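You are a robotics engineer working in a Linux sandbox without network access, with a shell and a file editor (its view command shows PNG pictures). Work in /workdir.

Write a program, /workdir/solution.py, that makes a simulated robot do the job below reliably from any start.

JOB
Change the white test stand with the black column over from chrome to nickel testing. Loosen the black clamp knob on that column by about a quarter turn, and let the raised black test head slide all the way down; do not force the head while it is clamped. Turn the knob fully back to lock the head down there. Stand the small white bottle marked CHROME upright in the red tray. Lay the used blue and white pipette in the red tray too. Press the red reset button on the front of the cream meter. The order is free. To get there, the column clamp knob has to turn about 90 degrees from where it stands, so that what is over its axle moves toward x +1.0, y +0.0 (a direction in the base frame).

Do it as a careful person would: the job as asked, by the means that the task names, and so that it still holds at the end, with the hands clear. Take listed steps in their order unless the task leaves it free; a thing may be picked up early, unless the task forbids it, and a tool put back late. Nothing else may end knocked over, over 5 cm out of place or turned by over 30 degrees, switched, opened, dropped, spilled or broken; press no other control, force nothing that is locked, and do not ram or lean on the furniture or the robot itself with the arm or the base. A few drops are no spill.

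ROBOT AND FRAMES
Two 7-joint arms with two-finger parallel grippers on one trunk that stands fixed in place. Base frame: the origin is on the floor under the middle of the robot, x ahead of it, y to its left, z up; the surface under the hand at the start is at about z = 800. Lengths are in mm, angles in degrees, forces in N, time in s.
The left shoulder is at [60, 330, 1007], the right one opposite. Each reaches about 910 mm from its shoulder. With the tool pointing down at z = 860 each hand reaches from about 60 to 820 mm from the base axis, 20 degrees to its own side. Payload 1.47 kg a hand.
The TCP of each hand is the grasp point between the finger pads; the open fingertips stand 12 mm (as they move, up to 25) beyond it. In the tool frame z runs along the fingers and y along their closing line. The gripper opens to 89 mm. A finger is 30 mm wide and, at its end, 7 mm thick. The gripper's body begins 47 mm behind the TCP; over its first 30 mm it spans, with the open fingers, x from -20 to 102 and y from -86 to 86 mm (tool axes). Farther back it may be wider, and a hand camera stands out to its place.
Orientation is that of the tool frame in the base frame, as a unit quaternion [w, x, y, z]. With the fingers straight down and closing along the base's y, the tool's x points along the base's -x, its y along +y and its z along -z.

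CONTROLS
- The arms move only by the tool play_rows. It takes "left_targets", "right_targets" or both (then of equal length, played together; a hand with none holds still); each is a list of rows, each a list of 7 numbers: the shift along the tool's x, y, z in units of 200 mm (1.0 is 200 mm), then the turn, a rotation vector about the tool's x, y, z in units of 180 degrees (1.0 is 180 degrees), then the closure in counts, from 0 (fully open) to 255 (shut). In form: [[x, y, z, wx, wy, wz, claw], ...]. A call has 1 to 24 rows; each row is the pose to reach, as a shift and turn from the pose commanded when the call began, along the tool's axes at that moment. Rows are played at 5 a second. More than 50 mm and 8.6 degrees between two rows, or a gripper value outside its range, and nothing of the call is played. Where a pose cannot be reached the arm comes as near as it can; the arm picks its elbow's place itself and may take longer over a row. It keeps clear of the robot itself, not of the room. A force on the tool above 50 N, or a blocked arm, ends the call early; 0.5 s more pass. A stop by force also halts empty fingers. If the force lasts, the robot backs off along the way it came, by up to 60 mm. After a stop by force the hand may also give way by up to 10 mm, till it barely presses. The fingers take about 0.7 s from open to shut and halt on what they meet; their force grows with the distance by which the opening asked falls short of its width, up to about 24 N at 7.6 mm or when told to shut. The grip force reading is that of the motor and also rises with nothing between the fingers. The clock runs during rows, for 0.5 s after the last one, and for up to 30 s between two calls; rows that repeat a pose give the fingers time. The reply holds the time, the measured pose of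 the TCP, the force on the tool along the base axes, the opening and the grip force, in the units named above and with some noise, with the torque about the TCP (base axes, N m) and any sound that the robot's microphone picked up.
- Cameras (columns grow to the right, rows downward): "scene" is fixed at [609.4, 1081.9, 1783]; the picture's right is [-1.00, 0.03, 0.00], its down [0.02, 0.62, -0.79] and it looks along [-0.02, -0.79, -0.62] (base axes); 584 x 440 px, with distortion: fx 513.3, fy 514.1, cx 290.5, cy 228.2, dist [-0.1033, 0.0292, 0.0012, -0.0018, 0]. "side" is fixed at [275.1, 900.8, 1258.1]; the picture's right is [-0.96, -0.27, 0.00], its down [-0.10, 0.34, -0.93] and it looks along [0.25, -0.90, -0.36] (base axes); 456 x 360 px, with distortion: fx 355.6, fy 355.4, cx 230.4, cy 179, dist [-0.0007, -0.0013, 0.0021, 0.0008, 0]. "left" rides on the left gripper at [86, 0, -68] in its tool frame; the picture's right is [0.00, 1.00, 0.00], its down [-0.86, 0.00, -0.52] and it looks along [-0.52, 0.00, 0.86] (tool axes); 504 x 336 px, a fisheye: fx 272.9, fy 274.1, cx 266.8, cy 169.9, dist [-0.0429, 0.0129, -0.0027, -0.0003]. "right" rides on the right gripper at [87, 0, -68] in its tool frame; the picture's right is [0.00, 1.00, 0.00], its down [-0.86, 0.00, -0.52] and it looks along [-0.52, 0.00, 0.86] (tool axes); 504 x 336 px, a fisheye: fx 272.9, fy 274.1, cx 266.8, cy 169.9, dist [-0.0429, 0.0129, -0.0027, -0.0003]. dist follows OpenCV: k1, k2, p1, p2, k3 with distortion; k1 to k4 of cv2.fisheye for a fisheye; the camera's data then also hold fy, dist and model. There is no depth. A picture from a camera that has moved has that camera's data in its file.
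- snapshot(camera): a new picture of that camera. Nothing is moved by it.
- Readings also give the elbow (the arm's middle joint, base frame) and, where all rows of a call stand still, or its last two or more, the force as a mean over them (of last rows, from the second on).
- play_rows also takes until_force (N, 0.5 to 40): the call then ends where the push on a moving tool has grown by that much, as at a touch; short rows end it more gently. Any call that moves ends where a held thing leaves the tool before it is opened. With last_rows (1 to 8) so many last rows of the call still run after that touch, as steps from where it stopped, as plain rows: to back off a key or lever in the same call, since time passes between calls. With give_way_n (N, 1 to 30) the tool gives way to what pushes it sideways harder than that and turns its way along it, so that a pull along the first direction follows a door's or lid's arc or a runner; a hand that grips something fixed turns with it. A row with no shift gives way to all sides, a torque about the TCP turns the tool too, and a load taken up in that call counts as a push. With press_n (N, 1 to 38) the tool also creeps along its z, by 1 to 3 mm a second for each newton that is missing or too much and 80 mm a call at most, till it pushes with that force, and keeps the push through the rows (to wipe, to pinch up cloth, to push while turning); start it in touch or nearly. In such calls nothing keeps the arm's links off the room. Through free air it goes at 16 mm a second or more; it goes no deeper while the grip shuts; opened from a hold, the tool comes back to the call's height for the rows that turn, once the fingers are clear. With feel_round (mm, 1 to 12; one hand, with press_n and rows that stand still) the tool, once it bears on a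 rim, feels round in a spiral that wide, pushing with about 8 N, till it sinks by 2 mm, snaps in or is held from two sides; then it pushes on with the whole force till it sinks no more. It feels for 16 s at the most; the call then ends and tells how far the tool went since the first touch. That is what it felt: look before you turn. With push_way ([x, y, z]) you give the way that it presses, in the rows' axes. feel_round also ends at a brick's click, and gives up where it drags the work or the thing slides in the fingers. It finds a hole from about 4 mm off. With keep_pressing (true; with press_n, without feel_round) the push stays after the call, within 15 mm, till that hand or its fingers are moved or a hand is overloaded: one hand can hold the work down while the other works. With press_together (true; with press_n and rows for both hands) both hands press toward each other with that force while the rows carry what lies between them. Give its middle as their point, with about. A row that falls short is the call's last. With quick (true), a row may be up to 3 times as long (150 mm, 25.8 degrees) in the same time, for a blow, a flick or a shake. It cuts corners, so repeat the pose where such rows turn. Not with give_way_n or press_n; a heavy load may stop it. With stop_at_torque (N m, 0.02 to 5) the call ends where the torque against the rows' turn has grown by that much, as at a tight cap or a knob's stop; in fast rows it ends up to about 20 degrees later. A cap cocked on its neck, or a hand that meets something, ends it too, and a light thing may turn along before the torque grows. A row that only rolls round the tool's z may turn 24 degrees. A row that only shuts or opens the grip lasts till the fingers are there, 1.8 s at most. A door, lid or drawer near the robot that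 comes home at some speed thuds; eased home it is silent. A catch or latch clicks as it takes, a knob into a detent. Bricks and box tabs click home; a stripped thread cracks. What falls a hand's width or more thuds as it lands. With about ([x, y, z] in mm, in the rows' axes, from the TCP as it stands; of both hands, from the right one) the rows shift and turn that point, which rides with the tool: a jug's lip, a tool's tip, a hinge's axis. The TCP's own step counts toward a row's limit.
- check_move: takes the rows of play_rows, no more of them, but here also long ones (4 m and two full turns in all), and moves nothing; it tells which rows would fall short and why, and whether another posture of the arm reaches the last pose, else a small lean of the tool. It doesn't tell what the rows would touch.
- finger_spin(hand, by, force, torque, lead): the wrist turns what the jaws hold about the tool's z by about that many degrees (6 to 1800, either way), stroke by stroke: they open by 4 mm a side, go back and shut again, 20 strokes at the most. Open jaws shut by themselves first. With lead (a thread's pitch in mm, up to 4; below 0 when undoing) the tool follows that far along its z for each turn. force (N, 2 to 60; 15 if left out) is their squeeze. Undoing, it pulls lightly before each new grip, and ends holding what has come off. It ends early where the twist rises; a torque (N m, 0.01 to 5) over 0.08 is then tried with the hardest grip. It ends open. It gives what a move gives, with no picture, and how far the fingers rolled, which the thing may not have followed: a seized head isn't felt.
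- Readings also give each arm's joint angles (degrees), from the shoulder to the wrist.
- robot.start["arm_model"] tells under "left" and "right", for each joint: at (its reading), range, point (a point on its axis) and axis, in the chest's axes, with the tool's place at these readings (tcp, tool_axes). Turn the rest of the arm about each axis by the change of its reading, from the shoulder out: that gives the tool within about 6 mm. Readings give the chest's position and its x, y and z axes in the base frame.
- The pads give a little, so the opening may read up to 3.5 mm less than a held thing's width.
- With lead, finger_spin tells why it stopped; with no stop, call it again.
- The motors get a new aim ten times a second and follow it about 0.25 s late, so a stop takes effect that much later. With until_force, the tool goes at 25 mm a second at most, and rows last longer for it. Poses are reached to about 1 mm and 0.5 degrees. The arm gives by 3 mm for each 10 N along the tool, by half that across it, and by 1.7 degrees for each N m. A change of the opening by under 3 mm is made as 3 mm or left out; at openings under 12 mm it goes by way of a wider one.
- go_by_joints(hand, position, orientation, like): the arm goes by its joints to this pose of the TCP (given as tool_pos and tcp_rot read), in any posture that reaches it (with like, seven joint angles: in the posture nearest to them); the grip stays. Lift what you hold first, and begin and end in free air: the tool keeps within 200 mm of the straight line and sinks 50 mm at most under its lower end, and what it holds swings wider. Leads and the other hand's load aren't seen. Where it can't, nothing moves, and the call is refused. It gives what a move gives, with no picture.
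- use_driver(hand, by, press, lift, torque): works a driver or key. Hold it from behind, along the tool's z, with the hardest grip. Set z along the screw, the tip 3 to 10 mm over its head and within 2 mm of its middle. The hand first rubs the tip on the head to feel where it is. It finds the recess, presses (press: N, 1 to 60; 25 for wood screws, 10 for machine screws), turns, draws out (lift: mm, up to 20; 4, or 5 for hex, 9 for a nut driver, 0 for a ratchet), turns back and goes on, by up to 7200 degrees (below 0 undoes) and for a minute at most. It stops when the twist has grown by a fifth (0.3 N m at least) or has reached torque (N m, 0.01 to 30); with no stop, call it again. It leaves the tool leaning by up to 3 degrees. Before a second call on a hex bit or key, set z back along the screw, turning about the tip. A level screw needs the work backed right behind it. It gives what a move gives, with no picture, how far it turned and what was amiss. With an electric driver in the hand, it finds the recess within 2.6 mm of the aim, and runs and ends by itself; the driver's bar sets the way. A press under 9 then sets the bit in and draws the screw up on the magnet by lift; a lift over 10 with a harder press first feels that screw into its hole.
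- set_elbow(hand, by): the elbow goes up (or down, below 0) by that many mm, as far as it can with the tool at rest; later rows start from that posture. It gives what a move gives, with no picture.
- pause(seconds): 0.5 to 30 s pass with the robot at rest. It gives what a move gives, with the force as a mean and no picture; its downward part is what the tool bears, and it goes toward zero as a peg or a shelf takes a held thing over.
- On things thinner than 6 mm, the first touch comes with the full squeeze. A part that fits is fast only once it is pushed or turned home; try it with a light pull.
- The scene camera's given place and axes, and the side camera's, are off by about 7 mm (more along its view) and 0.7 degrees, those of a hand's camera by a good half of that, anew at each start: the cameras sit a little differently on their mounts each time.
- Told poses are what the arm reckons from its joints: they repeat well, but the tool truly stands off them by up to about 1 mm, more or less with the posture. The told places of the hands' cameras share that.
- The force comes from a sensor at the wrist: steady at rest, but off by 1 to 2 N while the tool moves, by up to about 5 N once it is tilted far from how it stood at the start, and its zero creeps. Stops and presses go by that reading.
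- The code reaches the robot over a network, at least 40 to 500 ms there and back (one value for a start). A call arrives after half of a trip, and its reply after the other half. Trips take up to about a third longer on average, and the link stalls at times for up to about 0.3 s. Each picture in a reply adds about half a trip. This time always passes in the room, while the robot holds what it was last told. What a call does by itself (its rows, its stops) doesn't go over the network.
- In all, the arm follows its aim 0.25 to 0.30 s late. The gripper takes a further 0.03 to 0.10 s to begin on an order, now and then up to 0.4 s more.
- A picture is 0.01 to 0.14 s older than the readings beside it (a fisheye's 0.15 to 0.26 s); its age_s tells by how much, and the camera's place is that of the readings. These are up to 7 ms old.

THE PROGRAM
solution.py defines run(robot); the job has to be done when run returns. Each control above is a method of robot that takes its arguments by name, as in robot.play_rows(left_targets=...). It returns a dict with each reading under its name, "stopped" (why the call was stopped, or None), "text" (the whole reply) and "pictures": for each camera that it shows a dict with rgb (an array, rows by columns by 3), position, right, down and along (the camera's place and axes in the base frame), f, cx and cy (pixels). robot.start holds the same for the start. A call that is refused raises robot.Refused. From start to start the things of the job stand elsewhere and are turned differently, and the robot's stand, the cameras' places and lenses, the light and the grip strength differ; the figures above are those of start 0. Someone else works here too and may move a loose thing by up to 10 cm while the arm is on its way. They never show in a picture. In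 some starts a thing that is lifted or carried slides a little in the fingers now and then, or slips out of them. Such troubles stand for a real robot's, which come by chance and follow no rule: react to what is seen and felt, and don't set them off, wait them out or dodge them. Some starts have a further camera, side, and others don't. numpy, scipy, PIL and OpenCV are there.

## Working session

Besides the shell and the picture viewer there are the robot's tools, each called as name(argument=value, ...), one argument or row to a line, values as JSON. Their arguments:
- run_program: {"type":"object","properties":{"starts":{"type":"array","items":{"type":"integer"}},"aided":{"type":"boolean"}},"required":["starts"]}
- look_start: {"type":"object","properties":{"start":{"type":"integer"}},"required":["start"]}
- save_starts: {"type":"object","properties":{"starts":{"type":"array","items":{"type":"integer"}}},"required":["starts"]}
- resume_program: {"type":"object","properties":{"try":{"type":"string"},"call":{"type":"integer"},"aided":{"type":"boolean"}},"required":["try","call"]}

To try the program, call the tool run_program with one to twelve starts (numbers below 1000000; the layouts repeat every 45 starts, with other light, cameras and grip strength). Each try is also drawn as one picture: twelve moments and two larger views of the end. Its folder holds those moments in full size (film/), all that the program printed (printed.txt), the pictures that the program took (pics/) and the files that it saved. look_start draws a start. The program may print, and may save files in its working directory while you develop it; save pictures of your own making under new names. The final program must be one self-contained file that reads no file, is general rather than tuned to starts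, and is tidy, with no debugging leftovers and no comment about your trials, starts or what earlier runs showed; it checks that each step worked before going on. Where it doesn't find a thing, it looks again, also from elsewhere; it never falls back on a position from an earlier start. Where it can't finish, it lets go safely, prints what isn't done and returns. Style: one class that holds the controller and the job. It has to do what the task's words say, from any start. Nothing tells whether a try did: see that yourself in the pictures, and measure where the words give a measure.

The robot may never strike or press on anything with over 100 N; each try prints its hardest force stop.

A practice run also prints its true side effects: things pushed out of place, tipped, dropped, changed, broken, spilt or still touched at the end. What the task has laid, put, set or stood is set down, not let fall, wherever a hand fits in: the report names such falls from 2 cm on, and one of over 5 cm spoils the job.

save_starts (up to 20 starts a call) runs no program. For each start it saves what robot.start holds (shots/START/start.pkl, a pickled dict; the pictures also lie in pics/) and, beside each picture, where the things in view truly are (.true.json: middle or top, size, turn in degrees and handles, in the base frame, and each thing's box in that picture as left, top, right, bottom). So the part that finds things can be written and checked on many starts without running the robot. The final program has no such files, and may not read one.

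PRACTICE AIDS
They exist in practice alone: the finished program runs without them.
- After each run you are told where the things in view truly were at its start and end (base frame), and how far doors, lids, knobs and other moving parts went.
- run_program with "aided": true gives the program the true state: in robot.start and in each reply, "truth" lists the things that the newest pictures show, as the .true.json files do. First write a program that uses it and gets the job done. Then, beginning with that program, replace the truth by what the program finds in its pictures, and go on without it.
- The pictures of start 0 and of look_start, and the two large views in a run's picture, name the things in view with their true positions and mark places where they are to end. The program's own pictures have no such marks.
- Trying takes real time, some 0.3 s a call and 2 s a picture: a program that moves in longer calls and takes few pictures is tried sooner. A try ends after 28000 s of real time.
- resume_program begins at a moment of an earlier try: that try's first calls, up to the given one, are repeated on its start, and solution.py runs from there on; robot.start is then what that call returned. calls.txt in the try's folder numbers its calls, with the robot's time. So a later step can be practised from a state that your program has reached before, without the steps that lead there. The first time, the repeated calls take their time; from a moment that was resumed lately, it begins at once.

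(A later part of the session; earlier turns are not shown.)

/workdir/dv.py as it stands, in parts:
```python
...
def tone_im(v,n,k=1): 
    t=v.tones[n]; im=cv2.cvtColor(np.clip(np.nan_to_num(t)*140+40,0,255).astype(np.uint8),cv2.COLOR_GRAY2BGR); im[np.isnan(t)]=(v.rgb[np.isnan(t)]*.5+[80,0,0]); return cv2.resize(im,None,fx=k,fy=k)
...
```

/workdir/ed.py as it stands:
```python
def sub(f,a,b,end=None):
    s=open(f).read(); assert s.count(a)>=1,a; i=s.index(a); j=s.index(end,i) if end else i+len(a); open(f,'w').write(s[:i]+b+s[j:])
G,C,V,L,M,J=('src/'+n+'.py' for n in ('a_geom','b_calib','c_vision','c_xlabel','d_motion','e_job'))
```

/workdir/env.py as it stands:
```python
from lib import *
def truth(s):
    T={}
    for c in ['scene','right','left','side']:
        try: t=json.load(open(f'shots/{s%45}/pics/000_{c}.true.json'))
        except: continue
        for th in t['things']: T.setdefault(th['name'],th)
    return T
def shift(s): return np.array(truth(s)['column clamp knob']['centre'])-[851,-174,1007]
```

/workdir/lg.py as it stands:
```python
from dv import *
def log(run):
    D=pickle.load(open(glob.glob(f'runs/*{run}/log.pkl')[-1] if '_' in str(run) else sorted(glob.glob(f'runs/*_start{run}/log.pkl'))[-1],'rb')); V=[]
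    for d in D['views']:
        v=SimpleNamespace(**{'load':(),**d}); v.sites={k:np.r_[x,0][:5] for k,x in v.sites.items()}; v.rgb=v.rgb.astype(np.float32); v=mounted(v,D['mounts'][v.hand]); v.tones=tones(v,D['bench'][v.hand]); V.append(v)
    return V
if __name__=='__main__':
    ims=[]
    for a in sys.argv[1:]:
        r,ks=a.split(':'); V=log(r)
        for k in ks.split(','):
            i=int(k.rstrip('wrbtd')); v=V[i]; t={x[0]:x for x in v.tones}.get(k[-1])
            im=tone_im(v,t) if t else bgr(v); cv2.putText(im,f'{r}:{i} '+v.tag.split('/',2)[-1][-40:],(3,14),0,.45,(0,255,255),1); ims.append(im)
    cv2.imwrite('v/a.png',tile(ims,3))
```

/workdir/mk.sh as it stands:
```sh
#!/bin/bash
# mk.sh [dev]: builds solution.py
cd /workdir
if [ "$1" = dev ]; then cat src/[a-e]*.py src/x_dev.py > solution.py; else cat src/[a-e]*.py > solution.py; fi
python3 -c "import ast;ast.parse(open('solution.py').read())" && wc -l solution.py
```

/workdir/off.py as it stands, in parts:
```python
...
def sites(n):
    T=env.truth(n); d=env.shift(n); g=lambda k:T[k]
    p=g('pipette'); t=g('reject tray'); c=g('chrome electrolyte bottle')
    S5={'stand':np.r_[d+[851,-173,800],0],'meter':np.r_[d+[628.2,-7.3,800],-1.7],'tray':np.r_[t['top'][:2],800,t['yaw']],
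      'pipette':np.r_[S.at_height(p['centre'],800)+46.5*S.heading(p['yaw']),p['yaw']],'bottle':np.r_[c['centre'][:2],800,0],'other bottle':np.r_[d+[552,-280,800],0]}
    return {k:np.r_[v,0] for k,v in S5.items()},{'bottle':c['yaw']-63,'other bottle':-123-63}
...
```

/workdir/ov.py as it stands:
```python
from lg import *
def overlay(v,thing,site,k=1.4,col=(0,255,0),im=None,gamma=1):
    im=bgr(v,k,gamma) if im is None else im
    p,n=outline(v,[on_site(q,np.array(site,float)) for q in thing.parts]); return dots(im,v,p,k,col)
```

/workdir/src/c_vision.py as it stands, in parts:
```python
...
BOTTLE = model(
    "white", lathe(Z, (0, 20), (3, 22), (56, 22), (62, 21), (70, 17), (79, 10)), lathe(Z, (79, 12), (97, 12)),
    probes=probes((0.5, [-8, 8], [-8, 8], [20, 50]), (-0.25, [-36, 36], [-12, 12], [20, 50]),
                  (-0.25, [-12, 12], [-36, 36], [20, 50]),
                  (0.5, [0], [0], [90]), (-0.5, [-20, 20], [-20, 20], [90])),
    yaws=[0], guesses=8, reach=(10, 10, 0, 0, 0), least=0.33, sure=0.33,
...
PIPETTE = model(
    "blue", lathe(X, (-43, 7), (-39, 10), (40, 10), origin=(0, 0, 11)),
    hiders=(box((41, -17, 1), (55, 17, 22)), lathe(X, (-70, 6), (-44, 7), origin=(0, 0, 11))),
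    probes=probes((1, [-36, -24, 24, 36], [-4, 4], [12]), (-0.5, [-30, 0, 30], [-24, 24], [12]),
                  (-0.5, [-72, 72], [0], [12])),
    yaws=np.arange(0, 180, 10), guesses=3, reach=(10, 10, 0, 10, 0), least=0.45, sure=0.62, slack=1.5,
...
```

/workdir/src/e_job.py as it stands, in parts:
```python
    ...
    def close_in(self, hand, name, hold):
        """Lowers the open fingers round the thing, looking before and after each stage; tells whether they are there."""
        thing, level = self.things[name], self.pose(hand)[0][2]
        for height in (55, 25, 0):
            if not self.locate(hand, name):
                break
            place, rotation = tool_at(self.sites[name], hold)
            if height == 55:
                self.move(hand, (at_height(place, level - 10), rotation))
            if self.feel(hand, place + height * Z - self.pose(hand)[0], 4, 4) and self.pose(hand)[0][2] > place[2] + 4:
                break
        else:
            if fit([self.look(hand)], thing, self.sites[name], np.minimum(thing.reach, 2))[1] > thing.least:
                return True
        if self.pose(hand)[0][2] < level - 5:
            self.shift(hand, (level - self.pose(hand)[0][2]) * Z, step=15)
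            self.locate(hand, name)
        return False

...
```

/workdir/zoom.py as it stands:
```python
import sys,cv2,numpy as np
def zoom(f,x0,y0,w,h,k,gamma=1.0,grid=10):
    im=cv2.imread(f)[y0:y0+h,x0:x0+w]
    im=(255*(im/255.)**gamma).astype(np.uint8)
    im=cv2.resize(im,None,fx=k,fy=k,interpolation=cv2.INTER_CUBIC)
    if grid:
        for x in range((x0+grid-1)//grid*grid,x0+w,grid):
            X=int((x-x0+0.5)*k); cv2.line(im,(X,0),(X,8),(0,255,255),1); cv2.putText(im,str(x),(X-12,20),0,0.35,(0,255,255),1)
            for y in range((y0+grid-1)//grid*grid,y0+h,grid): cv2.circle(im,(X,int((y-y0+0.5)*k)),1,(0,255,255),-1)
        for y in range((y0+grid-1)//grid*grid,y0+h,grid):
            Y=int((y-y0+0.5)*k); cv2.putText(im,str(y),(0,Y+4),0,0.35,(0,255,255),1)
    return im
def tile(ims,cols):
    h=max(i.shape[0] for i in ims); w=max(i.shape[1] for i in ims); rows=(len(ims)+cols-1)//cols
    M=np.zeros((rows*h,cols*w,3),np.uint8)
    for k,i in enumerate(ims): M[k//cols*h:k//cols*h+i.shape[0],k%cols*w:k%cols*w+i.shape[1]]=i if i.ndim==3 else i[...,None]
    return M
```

```bash
cd /workdir && export OMP_NUM_THREADS=1 OPENBLAS_NUM_THREADS=1 && cat > t4.py <<'E'
from ov import *
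V=log(61)
ims=[overlay(V[i],PIPETTE,V[i].sites['pipette'],1.3) for i in (11,12)]+[tone_im(V[12],'blue')]+[overlay(V[20],BOTTLE,V[20].sites['bottle'],1.3)]
ims=[cv2.resize(i,(655,437)) for i in ims]
cv2.imwrite('v/a.png',tile(ims,2))
E
python3 t4.py; cat dv.py
```

```text
import pickle,glob,time,sys
for f in sorted(glob.glob('src/[a-c]*.py')): exec(compile(open(f).read(),f,'exec'))
from zoom import tile
import env
DEBUG=True
np.set_printoptions(precision=1,suppress=True,linewidth=160)
def load(run,calib=True):
    V=[SimpleNamespace(**d) for d in pickle.load(open(f'runs/{run}/views.pkl','rb'))]
    for v in V: v.rgb=v.rgb.astype(np.float32)
    for v in V: v.told_focal=getattr(v,'told_focal',v.focal)
    if calib:
        import os
        f=f'runs/{run}/mounts.pkl'
        if calib==2 or not os.path.exists(f): pickle.dump(calibrate([v for v in V if v.tag=='survey']),open(f,'wb'))
        M=pickle.load(open(f,'rb')); V=[mounted(v,M[v.hand]) for v in V]
    return V
def bgr(v,k=1,gamma=1): 
    im=(255*(np.clip(v.rgb[:,:,::-1],0,255)/255)**gamma).astype(np.uint8)
    return cv2.resize(im,None,fx=k,fy=k,interpolation=cv2.INTER_CUBIC)
def dots(im,v,P,k=1,col=(0,0,255),r=1):
    for u in project(v,np.reshape(P,(-1,3))): cv2.circle(im,tuple(np.round((u+.5)*k-.5).astype(int).tolist()),r,col,-1) if r else im.__setitem__((int(np.clip(round((u[1]+.5)*k-.5),0,im.shape[0]-1)),int(np.clip(round((u[0]+.5)*k-.5),0,im.shape[1]-1))),col)
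    return im
def room(run): return env.shift(int(run.split('start')[1]))
RUNS=[r[5:] for r in sorted(glob.glob('runs/010_*'))]
def shots(n):
    st=pickle.load(open(f'shots/{n}/start.pkl','rb')); V=[]
    for h in HANDS:
        p=st['pictures'][h]; w,*q=st[h+'_tcp_rot']; tool=np.array(st[h+'_tool_pos']),Rotation.from_quat([*q,w]).as_matrix()
        v=SimpleNamespace(hand=h,tool=tool,opening=89,rgb=p['rgb'].astype(np.float32),focal=np.array([p['f'],p['fy']]),centre=np.array([p['cx'],p['cy']]),bend=np.r_[p['dist'][::-1],1],tag='survey',truth=env.truth(n))
        v.told_focal=v.focal; v.place,v.axes=tool[0]+tool[1]@CAMERA_PLACE,tool[1]@CAMERA_AXES; V.append(v)
    return V
def toned(V):
    for h in HANDS:
        b=bench_colour([v for v in V if v.hand==h and v.tag=='survey'])
        for v in V:
            if v.hand==h: v.tones=tones(v,b)
    return V
def tone_im(v,n,k=1): 
    t=v.tones[n]; im=cv2.cvtColor(np.clip(np.nan_to_num(t)*140+40,0,255).astype(np.uint8),cv2.COLOR_GRAY2BGR); im[np.isnan(t)]=(v.rgb[np.isnan(t)]*.5+[80,0,0]); return cv2.resize(im,None,fx=k,fy=k)
def tsite(v,n):
    t=v.truth[n]; 
    if n=='pipette': return np.r_[at_height(t['centre'],800)+46.5*heading(t['yaw']),t['yaw']]
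    return np.r_[at_height(t.get('top',t.get('centre')),800),t['yaw'] if 'tray' in n else 0]
CR,NI='chrome electrolyte bottle','nickel electrolyte bottle'
```

View /workdir/v/a.png

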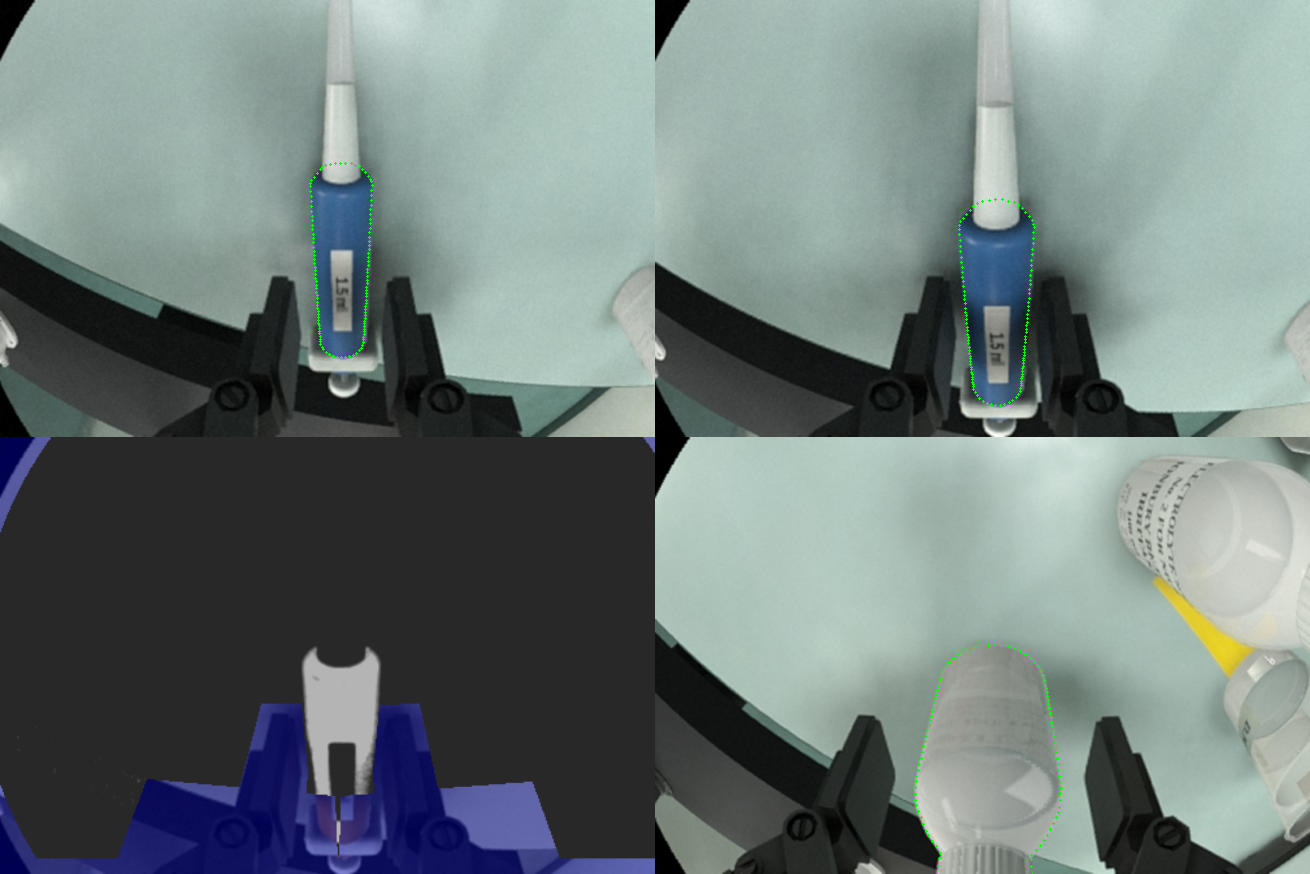

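```bash
cd /workdir && python3 - <<'E'
from ed import *
sub(J,"np.minimum(thing.reach, 2))[1] > thing.least:","np.minimum(thing.reach, 2))[1] > thing.least / 2:")
E
./mk.sh dev
```

```text
1397 solution.py
```

run_program(
  starts=[104,58,60,62,63,64,65,66],
)

```text
start 104: the program ran to its end; ended at 312 s after 146 calls; force stops 0; side effects: none; picture: runs/019_start104/film.png
truly, at the start (base frame, mm): column clamp knob middle [751.0, -124.0, 1007.0], turned to 0.0 degrees (shut 0.0, open 180.0); test head middle [670.0, -187.0, 1019.0], slid to 90.0 (shut 0.0, open 100.0); chrome electrolyte bottle middle [552.0, -437.0, 847.0], turned -29.0 degrees; reject tray top [365.0, 240.0, 804.0], turned -90.0 degrees; pipette middle [407.0, 51.0, 810.0], turned 179.0 degrees; bottle cap middle [452.0, -230.0, 888.0], turned -123.0 degrees; end point knob middle [525.0, 81.0, 863.0], turned to 0.0 degrees (shut -60.0, open 60.0); test cell middle [613.0, -204.0, 971.0], slid to -2.0 (shut -2.0, open 4.0); reject tray middle [365.0, 240.0, 830.0], turned -90.0 degrees; balance knob middle [524.0, 17.0, 865.0], turned to 0.0 degrees (shut -120.0, open 120.0); pipette plunger middle [283.0, 52.0, 811.0], slid to -0.0 (shut 0.0, open 15.0); nickel electrolyte bottle middle [452.0, -230.0, 847.0], turned -123.0 degrees; left tilt foot middle [534.0, 255.0, 819.0], turned to -0.0 degrees (shut 0.0, open 95.0); right tilt foot middle [527.0, 7.0, 819.0], turned to -0.0 degrees (shut 0.0, open 95.0); water beaker middle [440.0, -334.0, 831.0], turned -138.0 degrees; thickness meter middle [652.0, 128.0, 849.0], turned -92.0 degrees
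truly, at the end (base frame, mm): column clamp knob middle [751.0, -124.0, 913.0], turned to -0.0 degrees (shut 0.0, open 180.0); test head middle [670.0, -187.0, 925.0], slid to -3.9 (shut 0.0, open 100.0); chrome electrolyte bottle middle [332.0, 156.0, 851.0], turned 51.0 degrees; reject tray top [365.0, 240.0, 804.0], turned -90.0 degrees; pipette middle [372.0, 226.0, 814.0], turned 122.0 degrees; reset button middle [524.0, 43.0, 860.0], slid to -0.0 (shut 0.0, open 2.0); anvil middle [378.0, -700.0, 1129.0], slid to -0.0 (shut -30.0, open 35.0); pipette plunger middle [307.0, 332.0, 815.0], slid to -0.0 (shut 0.0, open 15.0); diamond indenter middle [378.0, -700.0, 1256.0], slid to -0.0 (shut 0.0, open 5.0); bottle cap middle [332.0, 156.0, 892.0], turned 51.0 degrees; handwheel middle [374.0, -700.0, 1009.0], turned to -0.0 degrees (shut -1350.0, open 1560.0); waste beaker middle [435.0, -396.0, 831.0], turned -140.0 degrees; bottle cap middle [452.0, -230.0, 888.0], turned -123.0 degrees; reject tray middle [365.0, 240.0, 830.0], turned -90.0 degrees; water beaker middle [440.0, -334.0, 831.0], turned -138.0 degrees
truly, parts that move: column clamp knob turns from 0 (shut) to 180 (open) degrees: 0 at the start, 0 to 89.6 on the way, -0 at the end; test head slides from 0 (shut) to 100 (open) mm: 90 at the start, -4.1 to 90 on the way, -3.9 at the end; end point knob turns from -60 (shut) to 60 (open) degrees: 0 at the start, 0 to 0 on the way, 0 at the end; test cell slides from -2 (shut) to 4 (open) mm: -2 at the start, -2 to 4 on the way, 3.9 at the end; balance knob turns from -120 (shut) to 120 (open) degrees: 0 at the start, 0 to 0 on the way, 0 at the end; pipette plunger slides from 0 (shut) to 15 (open) mm: -0 at the start, -0 to -0 on the way, -0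 at the end; left tilt foot turns from 0 (shut) to 95 (open) degrees: -0 at the start, -0 to -0 on the way, -0 at the end; right tilt foot turns from 0 (shut) to 95 (open) degrees: -0 at the start, -0 to -0 on the way, -0 at the end
The changeover is done.

start 58: the program ran to its end; ended at 345 s after 154 calls; force stops 0; side effects: none; picture: runs/019_start58/film.png
truly, at the start (base frame, mm): column clamp knob middle [801.0, -74.0, 1007.0], turned to 0.0 degrees (shut 0.0, open 180.0); test head middle [720.0, -137.0, 1019.0], slid to 90.0 (shut 0.0, open 100.0); chrome electrolyte bottle middle [353.0, -381.0, 847.0], turned -27.0 degrees; reject tray top [393.0, 233.0, 804.0], turned -85.0 degrees; pipette middle [443.0, -16.0, 810.0], turned -28.0 degrees; list key middle [585.0, 163.0, 879.0], slid to -0.0 (shut 0.0, open 2.0); end point knob middle [575.0, 131.0, 863.0], turned to 0.0 degrees (shut -60.0, open 60.0); balance knob middle [574.0, 67.0, 865.0], turned to 0.0 degrees (shut -120.0, open 120.0); reject tray middle [393.0, 233.0, 830.0], turned -85.0 degrees; bottle cap middle [502.0, -180.0, 888.0], turned -123.0 degrees; bottle cap middle [353.0, -381.0, 888.0], turned -27.0 degrees; right tilt foot middle [577.0, 57.0, 819.0], turned to -0.0 degrees (shut 0.0, open 95.0); test cell middle [663.0, -154.0, 971.0], slid to -2.0 (shut -2.0, open 4.0); nickel electrolyte bottle middle [502.0, -180.0, 847.0], turned -123.0 degrees; water beaker middle [490.0, -284.0, 831.0], turned -138.0 degrees; pipette plunger middle [552.0, -75.0, 811.0], slid to -0.0 (shut 0.0, open 15.0)
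truly, at the end (base frame, mm): column clamp knob middle [801.0, -74.0, 913.0], turned to 0.0 degrees (shut 0.0, open 180.0); test head middle [720.0, -137.0, 925.0], slid to -3.6 (shut 0.0, open 100.0); chrome electrolyte bottle middle [367.0, 151.0, 851.0], turned 73.0 degrees; reject tray top [393.0, 233.0, 804.0], turned -85.0 degrees; pipette middle [384.0, 245.0, 815.0], turned -53.0 degrees; reset button middle [575.0, 93.0, 860.0], slid to -0.0 (shut 0.0, open 2.0); anvil middle [428.0, -650.0, 1129.0], slid to -0.0 (shut -30.0, open 35.0); diamond indenter middle [428.0, -650.0, 1256.0], slid to -0.0 (shut 0.0, open 5.0); handwheel middle [424.0, -650.0, 1009.0], turned to -0.0 degrees (shut -1350.0, open 1560.0); bottle cap middle [367.0, 151.0, 892.0], turned 73.0 degrees; reject tray middle [393.0, 233.0, 830.0], turned -85.0 degrees
truly, parts that move: column clamp knob turns from 0 (shut) to 180 (open) degrees: 0 at the start, 0 to 90.3 on the way, 0 at the end; test head slides from 0 (shut) to 100 (open) mm: 90 at the start, -4 to 90 on the way, -3.6 at the end; list key slides from 0 (shut) to 2 (open) mm: -0 at the start, -0 to -0 on the way, -0 at the end; end point knob turns from -60 (shut) to 60 (open) degrees: 0 at the start, 0 to 0 on the way, 0 at the end; balance knob turns from -120 (shut) to 120 (open) degrees: 0 at the start, 0 to 0 on the way, 0 at the end; right tilt foot turns from 0 (shut) to 95 (open) degrees: -0 at the start, -0 to -0 on the way, -0 at the end; test cell slides from -2 (shut) to 4 (open) mm: -2 at the start, -2 to 4 on the way, 3.5 at the end; pipette plunger slides from 0 (shut) to 15 (open) mm: -0 at the start, -0 to -0 on the way, -0 at the end
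The changeover is done.

start 60: the program ran to its end; ended at 808 s after 328 calls; force stops 0; side effects: pipette tipped; picture: runs/019_start60/film.png
truly, at the start (base frame, mm): column clamp knob middle [801.0, -124.0, 1007.0], turned to 0.0 degrees (shut 0.0, open 180.0); test head middle [720.0, -187.0, 1019.0], slid to 90.0 (shut 0.0, open 100.0); chrome electrolyte bottle middle [379.0, -283.0, 847.0], turned 173.0 degrees; reject tray top [402.0, 193.0, 804.0], turned -85.0 degrees; pipette middle [376.0, -67.0, 810.0], turned -107.0 degrees; reject tray middle [402.0, 193.0, 830.0], turned -85.0 degrees; end point knob middle [575.0, 81.0, 863.0], turned to 0.0 degrees (shut -60.0, open 60.0); bottle cap middle [379.0, -283.0, 888.0], turned 173.0 degrees; balance knob middle [574.0, 17.0, 865.0], turned to 0.0 degrees (shut -120.0, open 120.0); bottle cap middle [502.0, -230.0, 888.0], turned -123.0 degrees; right tilt foot middle [577.0, 7.0, 819.0], turned to -0.0 degrees (shut 0.0, open 95.0); left tilt foot middle [584.0, 255.0, 819.0], turned to -0.0 degrees (shut 0.0, open 95.0); test cell middle [663.0, -204.0, 971.0], slid to -2.0 (shut -2.0, open 4.0); pipette plunger middle [341.0, -186.0, 811.0], slid to -0.0 (shut 0.0, open 15.0); nickel electrolyte bottle middle [502.0, -230.0, 847.0], turned -123.0 degrees; crocodile clip middle [649.0, -46.0, 842.0], turned -158.0 degrees
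truly, at the end (base frame, mm): column clamp knob middle [802.0, -124.0, 913.0], turned to 0.0 degrees (shut 0.0, open 180.0); test head middle [720.0, -187.0, 925.0], slid to -4.0 (shut 0.0, open 100.0); chrome electrolyte bottle middle [377.0, 111.0, 851.0], turned -107.0 degrees; reject tray top [402.0, 193.0, 804.0], turned -85.0 degrees; pipette middle [413.0, 180.0, 814.0], turned 127.0 degrees; reset button middle [574.0, 43.0, 860.0], slid to -0.0 (shut 0.0, open 2.0); pipette plunger middle [338.0, 278.0, 823.0], slid to -0.0 (shut 0.0, open 15.0); anvil middle [428.0, -700.0, 1129.0], slid to -0.0 (shut -30.0, open 35.0); diamond indenter middle [428.0, -700.0, 1256.0], slid to -0.0 (shut 0.0, open 5.0); handwheel middle [424.0, -700.0, 1009.0], turned to -0.0 degrees (shut -1350.0, open 1560.0); bottle cap middle [377.0, 111.0, 892.0], turned -107.0 degrees
truly, parts that move: column clamp knob turns from 0 (shut) to 180 (open) degrees: 0 at the start, 0 to 90.3 on the way, 0 at the end; test head slides from 0 (shut) to 100 (open) mm: 90 at the start, -4.2 to 90 on the way, -4 at the end; end point knob turns from -60 (shut) to 60 (open) degrees: 0 at the start, 0 to 0 on the way, 0 at the end; balance knob turns from -120 (shut) to 120 (open) degrees: 0 at the start, 0 to 0 on the way, 0 at the end; right tilt foot turns from 0 (shut) to 95 (open) degrees: -0 at the start, -0 to -0 on the way, -0 at the end; left tilt foot turns from 0 (shut) to 95 (open) degrees: -0 at the start, -0 to -0 on the way, -0 at the end; test cell slides from -2 (shut) to 4 (open) mm: -2 at the start, -2 to 4 on the way, 3.9 at the end; pipette plunger slides from 0 (shut) to 15 (open) mm: -0 at the start, -0 to -0 on the way, -0 at the end
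Could not lay the pipette in the tray yet: the pipette slipped out of the fingers
Could not lay the pipette in the tray yet: the fingers could not get round the pipette
Could not lay the pipette in the tray yet: the pipette slipped out of the fingers
Could not lay the pipette in the tray yet: the pipette slipped out of the fingers
The changeover is done.

start 62: the program ran to its end; ended at 332 s after 154 calls; force stops 0; side effects: none; picture: runs/019_start62/film.png
truly, at the start (base frame, mm): column clamp knob middle [801.0, -174.0, 1007.0], turned to 0.0 degrees (shut 0.0, open 180.0); test head middle [720.0, -237.0, 1019.0], slid to 90.0 (shut 0.0, open 100.0); chrome electrolyte bottle middle [370.0, -289.0, 847.0], turned 129.0 degrees; reject tray top [415.0, 190.0, 804.0], turned -90.0 degrees; pipette middle [399.0, -144.0, 810.0], turned -133.0 degrees; bottle cap middle [370.0, -289.0, 888.0], turned 129.0 degrees; bottle cap middle [502.0, -280.0, 888.0], turned -123.0 degrees; test cell middle [663.0, -254.0, 971.0], slid to -2.0 (shut -2.0, open 4.0); pipette plunger middle [315.0, -234.0, 811.0], slid to -0.0 (shut 0.0, open 15.0)
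truly, at the end (base frame, mm): column clamp knob middle [801.0, -174.0, 913.0], turned to 0.0 degrees (shut 0.0, open 180.0); test head middle [720.0, -237.0, 925.0], slid to -4.0 (shut 0.0, open 100.0); chrome electrolyte bottle middle [381.0, 110.0, 851.0], turned -171.0 degrees; reject tray top [415.0, 190.0, 804.0], turned -90.0 degrees; pipette middle [423.0, 176.0, 814.0], turned 122.0 degrees; reset button middle [574.0, -7.0, 860.0], slid to -0.0 (shut 0.0, open 2.0); pipette plunger middle [358.0, 281.0, 815.0], slid to -0.0 (shut 0.0, open 15.0); anvil middle [428.0, -750.0, 1129.0], slid to -0.0 (shut -30.0, open 35.0); bottle cap middle [502.0, -280.0, 888.0], turned -123.0 degrees; bottle cap middle [381.0, 110.0, 892.0], turned -171.0 degrees
truly, parts that move: column clamp knob turns from 0 (shut) to 180 (open) degrees: 0 at the start, 0 to 89.9 on the way, 0 at the end; test head slides from 0 (shut) to 100 (open) mm: 90 at the start, -4.1 to 90 on the way, -4 at the end; test cell slides from -2 (shut) to 4 (open) mm: -2 at the start, -2 to 4 on the way, 3.9 at the end; pipette plunger slides from 0 (shut) to 15 (open) mm: -0 at the start, -0 to -0 on the way, -0 at the end; balance knob turns from -120 (shut) to 120 (open) degrees: 0 at the start, 0 to 0 on the way, 0 at the end; anvil slides from -30 (shut) to 35 (open) mm: -0 at the start, -0 to -0 on the way, -0 at the end; end point knob turns from -60 (shut) to 60 (open) degrees: 0 at the start, 0 to 0 on the way, 0 at the end; left tilt foot turns from 0 (shut) to 95 (open) degrees: -0 at the start, -0 to -0 on the way, -0 at the end
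The changeover is done.

start 63: the program ran to its end; ended at 416 s after 187 calls; force stops 0; side effects: none; picture: runs/019_start63/film.png
truly, at the start (base frame, mm): column clamp knob middle [801.0, -174.0, 1007.0], turned to 0.0 degrees (shut 0.0, open 180.0); test head middle [720.0, -236.0, 1019.0], slid to 90.0 (shut 0.0, open 100.0); chrome electrolyte bottle middle [676.0, -479.0, 847.0], turned -7.0 degrees; reject tray top [434.0, 343.0, 804.0], turned 2.0 degrees; pipette middle [455.0, -81.0, 810.0], turned 141.0 degrees; end point knob middle [575.0, 32.0, 863.0], turned to 0.0 degrees (shut -60.0, open 60.0); pipette plunger middle [358.0, -3.0, 811.0], slid to -0.0 (shut 0.0, open 15.0); balance knob middle [574.0, -33.0, 865.0], turned to 0.0 degrees (shut -120.0, open 120.0); bottle cap middle [502.0, -280.0, 888.0], turned -123.0 degrees; left tilt foot middle [584.0, 205.0, 819.0], turned to -0.0 degrees (shut 0.0, open 95.0); right tilt foot middle [577.0, -43.0, 819.0], turned to -0.0 degrees (shut 0.0, open 95.0); test cell middle [663.0, -254.0, 971.0], slid to -2.0 (shut -2.0, open 4.0)
truly, at the end (base frame, mm): column clamp knob middle [801.0, -174.0, 914.0], turned to -0.0 degrees (shut 0.0, open 180.0); test head middle [720.0, -236.0, 926.0], slid to -2.7 (shut 0.0, open 100.0); chrome electrolyte bottle middle [364.0, 299.0, 851.0], turned 73.0 degrees; reject tray top [434.0, 343.0, 804.0], turned 2.0 degrees; pipette middle [446.0, 334.0, 814.0], turned 150.0 degrees; reset button middle [574.0, -7.0, 860.0], slid to -0.0 (shut 0.0, open 2.0); bottle cap middle [364.0, 299.0, 892.0], turned 73.0 degrees; pipette plunger middle [338.0, 395.0, 815.0], slid to -0.0 (shut 0.0, open 15.0); reject tray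 middle [434.0, 343.0, 830.0], turned 2.0 degrees; anvil middle [428.0, -750.0, 1129.0], slid to -0.0 (shut -30.0, open 35.0); bottle cap middle [502.0, -280.0, 888.0], turned -123.0 degrees
truly, parts that move: column clamp knob turns from 0 (shut) to 180 (open) degrees: 0 at the start, 0 to 90.5 on the way, -0 at the end; test head slides from 0 (shut) to 100 (open) mm: 90 at the start, -3 to 90 on the way, -2.7 at the end; end point knob turns from -60 (shut) to 60 (open) degrees: 0 at the start, 0 to 0 on the way, 0 at the end; pipette plunger slides from 0 (shut) to 15 (open) mm: -0 at the start, -0 to -0 on the way, -0 at the end; balance knob turns from -120 (shut) to 120 (open) degrees: 0 at the start, 0 to 0 on the way, 0 at the end; left tilt foot turns from 0 (shut) to 95 (open) degrees: -0 at the start, -0 to -0 on the way, -0 at the end; right tilt foot turns from 0 (shut) to 95 (open) degrees: -0 at the start, -0 to -0 on the way, -0 at the end; test cell slides from -2 (shut) to 4 (open) mm: -2 at the start, -2 to 3 on the way, 2.7 at the end
Could not lay the pipette in the tray yet: the pipette slipped out of the fingers
The changeover is done.

start 64: the program ran to its end; ended at 343 s after 144 calls; force stops 0; side effects: none; picture: runs/019_start64/film.png
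truly, at the start (base frame, mm): column clamp knob middle [801.0, -124.0, 1007.0], turned to 0.0 degrees (shut 0.0, open 180.0); test head middle [720.0, -187.0, 1019.0], slid to 90.0 (shut 0.0, open 100.0); chrome electrolyte bottle middle [365.0, -443.0, 847.0], turned 66.0 degrees; reject tray top [399.0, 305.0, 804.0], turned -101.0 degrees; pipette middle [332.0, -44.0, 810.0], turned 94.0 degrees; bottle cap middle [502.0, -230.0, 888.0], turned -123.0 degrees; pipette plunger middle [322.0, 80.0, 811.0], slid to -0.0 (shut 0.0, open 15.0); end point knob middle [575.0, 81.0, 863.0], turned to 0.0 degrees (shut -60.0, open 60.0); balance knob middle [574.0, 17.0, 865.0], turned to 0.0 degrees (shut -120.0, open 120.0); bottle cap middle [365.0, -443.0, 888.0], turned 66.0 degrees; nickel electrolyte bottle middle [502.0, -230.0, 847.0], turned -123.0 degrees; test cell middle [663.0, -204.0, 971.0], slid to -2.0 (shut -2.0, open 4.0); water beaker middle [490.0, -334.0, 831.0], turned -138.0 degrees; reject tray middle [399.0, 305.0, 830.0], turned -101.0 degrees; right tilt foot middle [577.0, 7.0, 819.0], turned to -0.0 degrees (shut 0.0, open 95.0); waste beaker middle [485.0, -396.0, 831.0], turned -140.0 degrees
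truly, at the end (base frame, mm): column clamp knob middle [801.0, -124.0, 913.0], turned to -0.0 degrees (shut 0.0, open 180.0); test head middle [720.0, -187.0, 925.0], slid to -4.1 (shut 0.0, open 100.0); chrome electrolyte bottle middle [351.0, 234.0, 851.0], turned 166.0 degrees; reject tray top [399.0, 305.0, 804.0], turned -101.0 degrees; pipette middle [404.0, 290.0, 814.0], turned 111.0 degrees; reset button middle [574.0, 43.0, 860.0], slid to -0.0 (shut 0.0, open 2.0); bottle cap middle [351.0, 234.0, 892.0], turned 166.0 degrees; pipette plunger middle [360.0, 406.0, 815.0], slid to -0.0 (shut 0.0, open 15.0); anvil middle [428.0, -700.0, 1129.0], slid to -0.0 (shut -30.0, open 35.0); diamond indenter middle [428.0, -700.0, 1256.0], slid to -0.0 (shut 0.0, open 5.0); reject tray middle [399.0, 305.0, 830.0], turned -101.0 degrees; handwheel middle [424.0, -700.0, 1009.0], turned to -0.0 degrees (shut -1350.0, open 1560.0)
truly, parts that move: column clamp knob turns from 0 (shut) to 180 (open) degrees: 0 at the start, 0 to 89.7 on the way, -0 at the end; test head slides from 0 (shut) to 100 (open) mm: 90 at the start, -4.1 to 90 on the way, -4.1 at the end; pipette plunger slides from 0 (shut) to 15 (open) mm: -0 at the start, -0 to -0 on the way, -0 at the end; end point knob turns from -60 (shut) to 60 (open) degrees: 0 at the start, 0 to 0 on the way, 0 at the end; balance knob turns from -120 (shut) to 120 (open) degrees: 0 at the start, 0 to 0 on the way, 0 at the end; test cell slides from -2 (shut) to 4 (open) mm: -2 at the start, -2 to 4 on the way, 4 at the end; right tilt foot turns from 0 (shut) to 95 (open) degrees: -0 at the start, -0 to -0 on the way, -0 at the end; anvil slides from -30 (shut) to 35 (open) mm: -0 at the start, -0 to -0 on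 the way, -0 at the end
The changeover is done.

start 65: the program ran to its end; ended at 325 s after 151 calls; force stops 0; side effects: none; picture: runs/019_start65/film.png
truly, at the start (base frame, mm): column clamp knob middle [801.0, -74.0, 1007.0], turned to 0.0 degrees (shut 0.0, open 180.0); test head middle [720.0, -137.0, 1019.0], slid to 90.0 (shut 0.0, open 100.0); chrome electrolyte bottle middle [328.0, -99.0, 847.0], turned -109.0 degrees; reject tray top [414.0, 398.0, 804.0], turned 99.0 degrees; pipette middle [465.0, 78.0, 810.0], turned -95.0 degrees; bottle cap middle [328.0, -99.0, 888.0], turned -109.0 degrees; bottle cap middle [502.0, -180.0, 888.0], turned -123.0 degrees; test cell middle [663.0, -154.0, 971.0], slid to -2.0 (shut -2.0, open 4.0); nickel electrolyte bottle middle [502.0, -180.0, 847.0], turned -123.0 degrees; pipette plunger middle [454.0, -45.0, 811.0], slid to -0.0 (shut 0.0, open 15.0); water beaker middle [490.0, -284.0, 831.0], turned -138.0 degrees; spanner middle [632.0, -129.0, 856.0], turned -82.0 degrees; balance knob middle [574.0, 67.0, 865.0], turned to 0.0 degrees (shut -120.0, open 120.0); rubber pad middle [625.0, -138.0, 845.0], turned -90.0 degrees; waste beaker middle [485.0, -346.0, 831.0], turned -140.0 degrees
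truly, at the end (base frame, mm): column clamp knob middle [801.0, -74.0, 913.0], turned to -0.0 degrees (shut 0.0, open 180.0); test head middle [720.0, -137.0, 925.0], slid to -3.9 (shut 0.0, open 100.0); chrome electrolyte bottle middle [384.0, 323.0, 851.0], turned -69.0 degrees; reject tray top [414.0, 398.0, 804.0], turned 99.0 degrees; pipette middle [423.0, 385.0, 814.0], turned 131.0 degrees; reset button middle [575.0, 93.0, 860.0], slid to -0.0 (shut 0.0, open 2.0); bottle cap middle [384.0, 323.0, 892.0], turned -69.0 degrees; anvil middle [428.0, -650.0, 1129.0], slid to -0.0 (shut -30.0, open 35.0); diamond indenter middle [428.0, -650.0, 1256.0], slid to -0.0 (shut 0.0, open 5.0); pipette plunger middle [342.0, 479.0, 815.0], slid to -0.0 (shut 0.0, open 15.0); handwheel middle [424.0, -650.0, 1009.0], turned to -0.0 degrees (shut -1350.0, open 1560.0); reject tray middle [414.0, 398.0, 830.0], turned 99.0 degrees
truly, parts that move: column clamp knob turns from 0 (shut) to 180 (open) degrees: 0 at the start, 0 to 90.3 on the way, -0 at the end; test head slides from 0 (shut) to 100 (open) mm: 90 at the start, -4.2 to 90 on the way, -3.9 at the end; test cell slides from -2 (shut) to 4 (open) mm: -2 at the start, -2 to 4 on the way, 3.9 at the end; pipette plunger slides from 0 (shut) to 15 (open) mm: -0 at the start, -0 to -0 on the way, -0 at the end; balance knob turns from -120 (shut) to 120 (open) degrees: 0 at the start, 0 to 0 on the way, 0 at the end; anvil slides from -30 (shut) to 35 (open) mm: -0 at the start, -0 to -0 on the way, -0 at the end; diamond indenter slides from 0 (shut) to 5 (open) mm: -0 at the start, -0 to -0 on the way, -0 at the end; handwheel turns from -1350 (shut) to 1560 (open) degrees: -0 at the start, -0 to -0 on the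 way, -0 at the end
The changeover is done.

start 66: the program ran to its end; ended at 366 s after 152 calls; force stops 0; side effects: none; picture: runs/019_start66/film.png
truly, at the start (base frame, mm): column clamp knob middle [751.0, -124.0, 1007.0], turned to 0.0 degrees (shut 0.0, open 180.0); test head middle [670.0, -186.0, 1019.0], slid to 90.0 (shut 0.0, open 100.0); chrome electrolyte bottle middle [297.0, -213.0, 847.0], turned 3.0 degrees; reject tray top [365.0, 240.0, 804.0], turned -90.0 degrees; pipette middle [371.0, -34.0, 810.0], turned -112.0 degrees; bottle cap middle [297.0, -213.0, 888.0], turned 3.0 degrees; bottle cap middle [452.0, -230.0, 888.0], turned -123.0 degrees; test cell middle [613.0, -204.0, 971.0], slid to -2.0 (shut -2.0, open 4.0); end point knob middle [525.0, 82.0, 863.0], turned to 0.0 degrees (shut -60.0, open 60.0); balance knob middle [524.0, 17.0, 865.0], turned to 0.0 degrees (shut -120.0, open 120.0); nickel electrolyte bottle middle [452.0, -230.0, 847.0], turned -123.0 degrees; pipette plunger middle [324.0, -149.0, 811.0], slid to -0.0 (shut 0.0, open 15.0); reject tray middle [365.0, 240.0, 830.0], turned -90.0 degrees; spanner middle [582.0, -179.0, 856.0], turned -82.0 degrees; rubber pad middle [575.0, -188.0, 845.0], turned -90.0 degrees; right tilt foot middle [527.0, 7.0, 819.0], turned to -0.0 degrees (shut 0.0, open 95.0)
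truly, at the end (base frame, mm): column clamp knob middle [751.0, -124.0, 913.0], turned to -0.0 degrees (shut 0.0, open 180.0); test head middle [670.0, -186.0, 925.0], slid to -3.9 (shut 0.0, open 100.0); chrome electrolyte bottle middle [332.0, 159.0, 851.0], turned 23.0 degrees; reject tray top [365.0, 240.0, 804.0], turned -90.0 degrees; pipette middle [372.0, 227.0, 814.0], turned 122.0 degrees; reset button middle [524.0, 43.0, 860.0], slid to -0.0 (shut 0.0, open 2.0); anvil middle [378.0, -700.0, 1129.0], slid to -0.0 (shut -30.0, open 35.0); pipette plunger middle [307.0, 332.0, 815.0], slid to -0.0 (shut 0.0, open 15.0); diamond indenter middle [378.0, -700.0, 1256.0], slid to -0.0 (shut 0.0, open 5.0); bottle cap middle [332.0, 159.0, 892.0], turned 23.0 degrees; handwheel middle [374.0, -700.0, 1009.0], turned to -0.0 degrees (shut -1350.0, open 1560.0); waste beaker middle [435.0, -396.0, 831.0], turned -140.0 degrees; bottle cap middle [452.0, -230.0, 888.0], turned -123.0 degrees; reject tray middle [365.0, 240.0, 830.0], turned -90.0 degrees; water beaker middle [440.0, -333.0, 831.0], turned -138.0 degrees
truly, parts that move: column clamp knob turns from 0 (shut) to 180 (open) degrees: 0 at the start, 0 to 89.6 on the way, -0 at the end; test head slides from 0 (shut) to 100 (open) mm: 90 at the start, -4.1 to 90 on the way, -3.9 at the end; test cell slides from -2 (shut) to 4 (open) mm: -2 at the start, -2 to 4 on the way, 3.9 at the end; end point knob turns from -60 (shut) to 60 (open) degrees: 0 at the start, 0 to 0 on the way, 0 at the end; balance knob turns from -120 (shut) to 120 (open) degrees: 0 at the start, 0 to 0 on the way, 0 at the end; pipette plunger slides from 0 (shut) to 15 (open) mm: -0 at the start, -0 to -0 on the way, -0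 at the end; right tilt foot turns from 0 (shut) to 95 (open) degrees: -0 at the start, -0 to -0 on the way, -0 at the end; left tilt foot turns from 0 (shut) to 95 (open) degrees: -0 at the start, -0 to -0 on the way, -0 at the end
The changeover is done.
```

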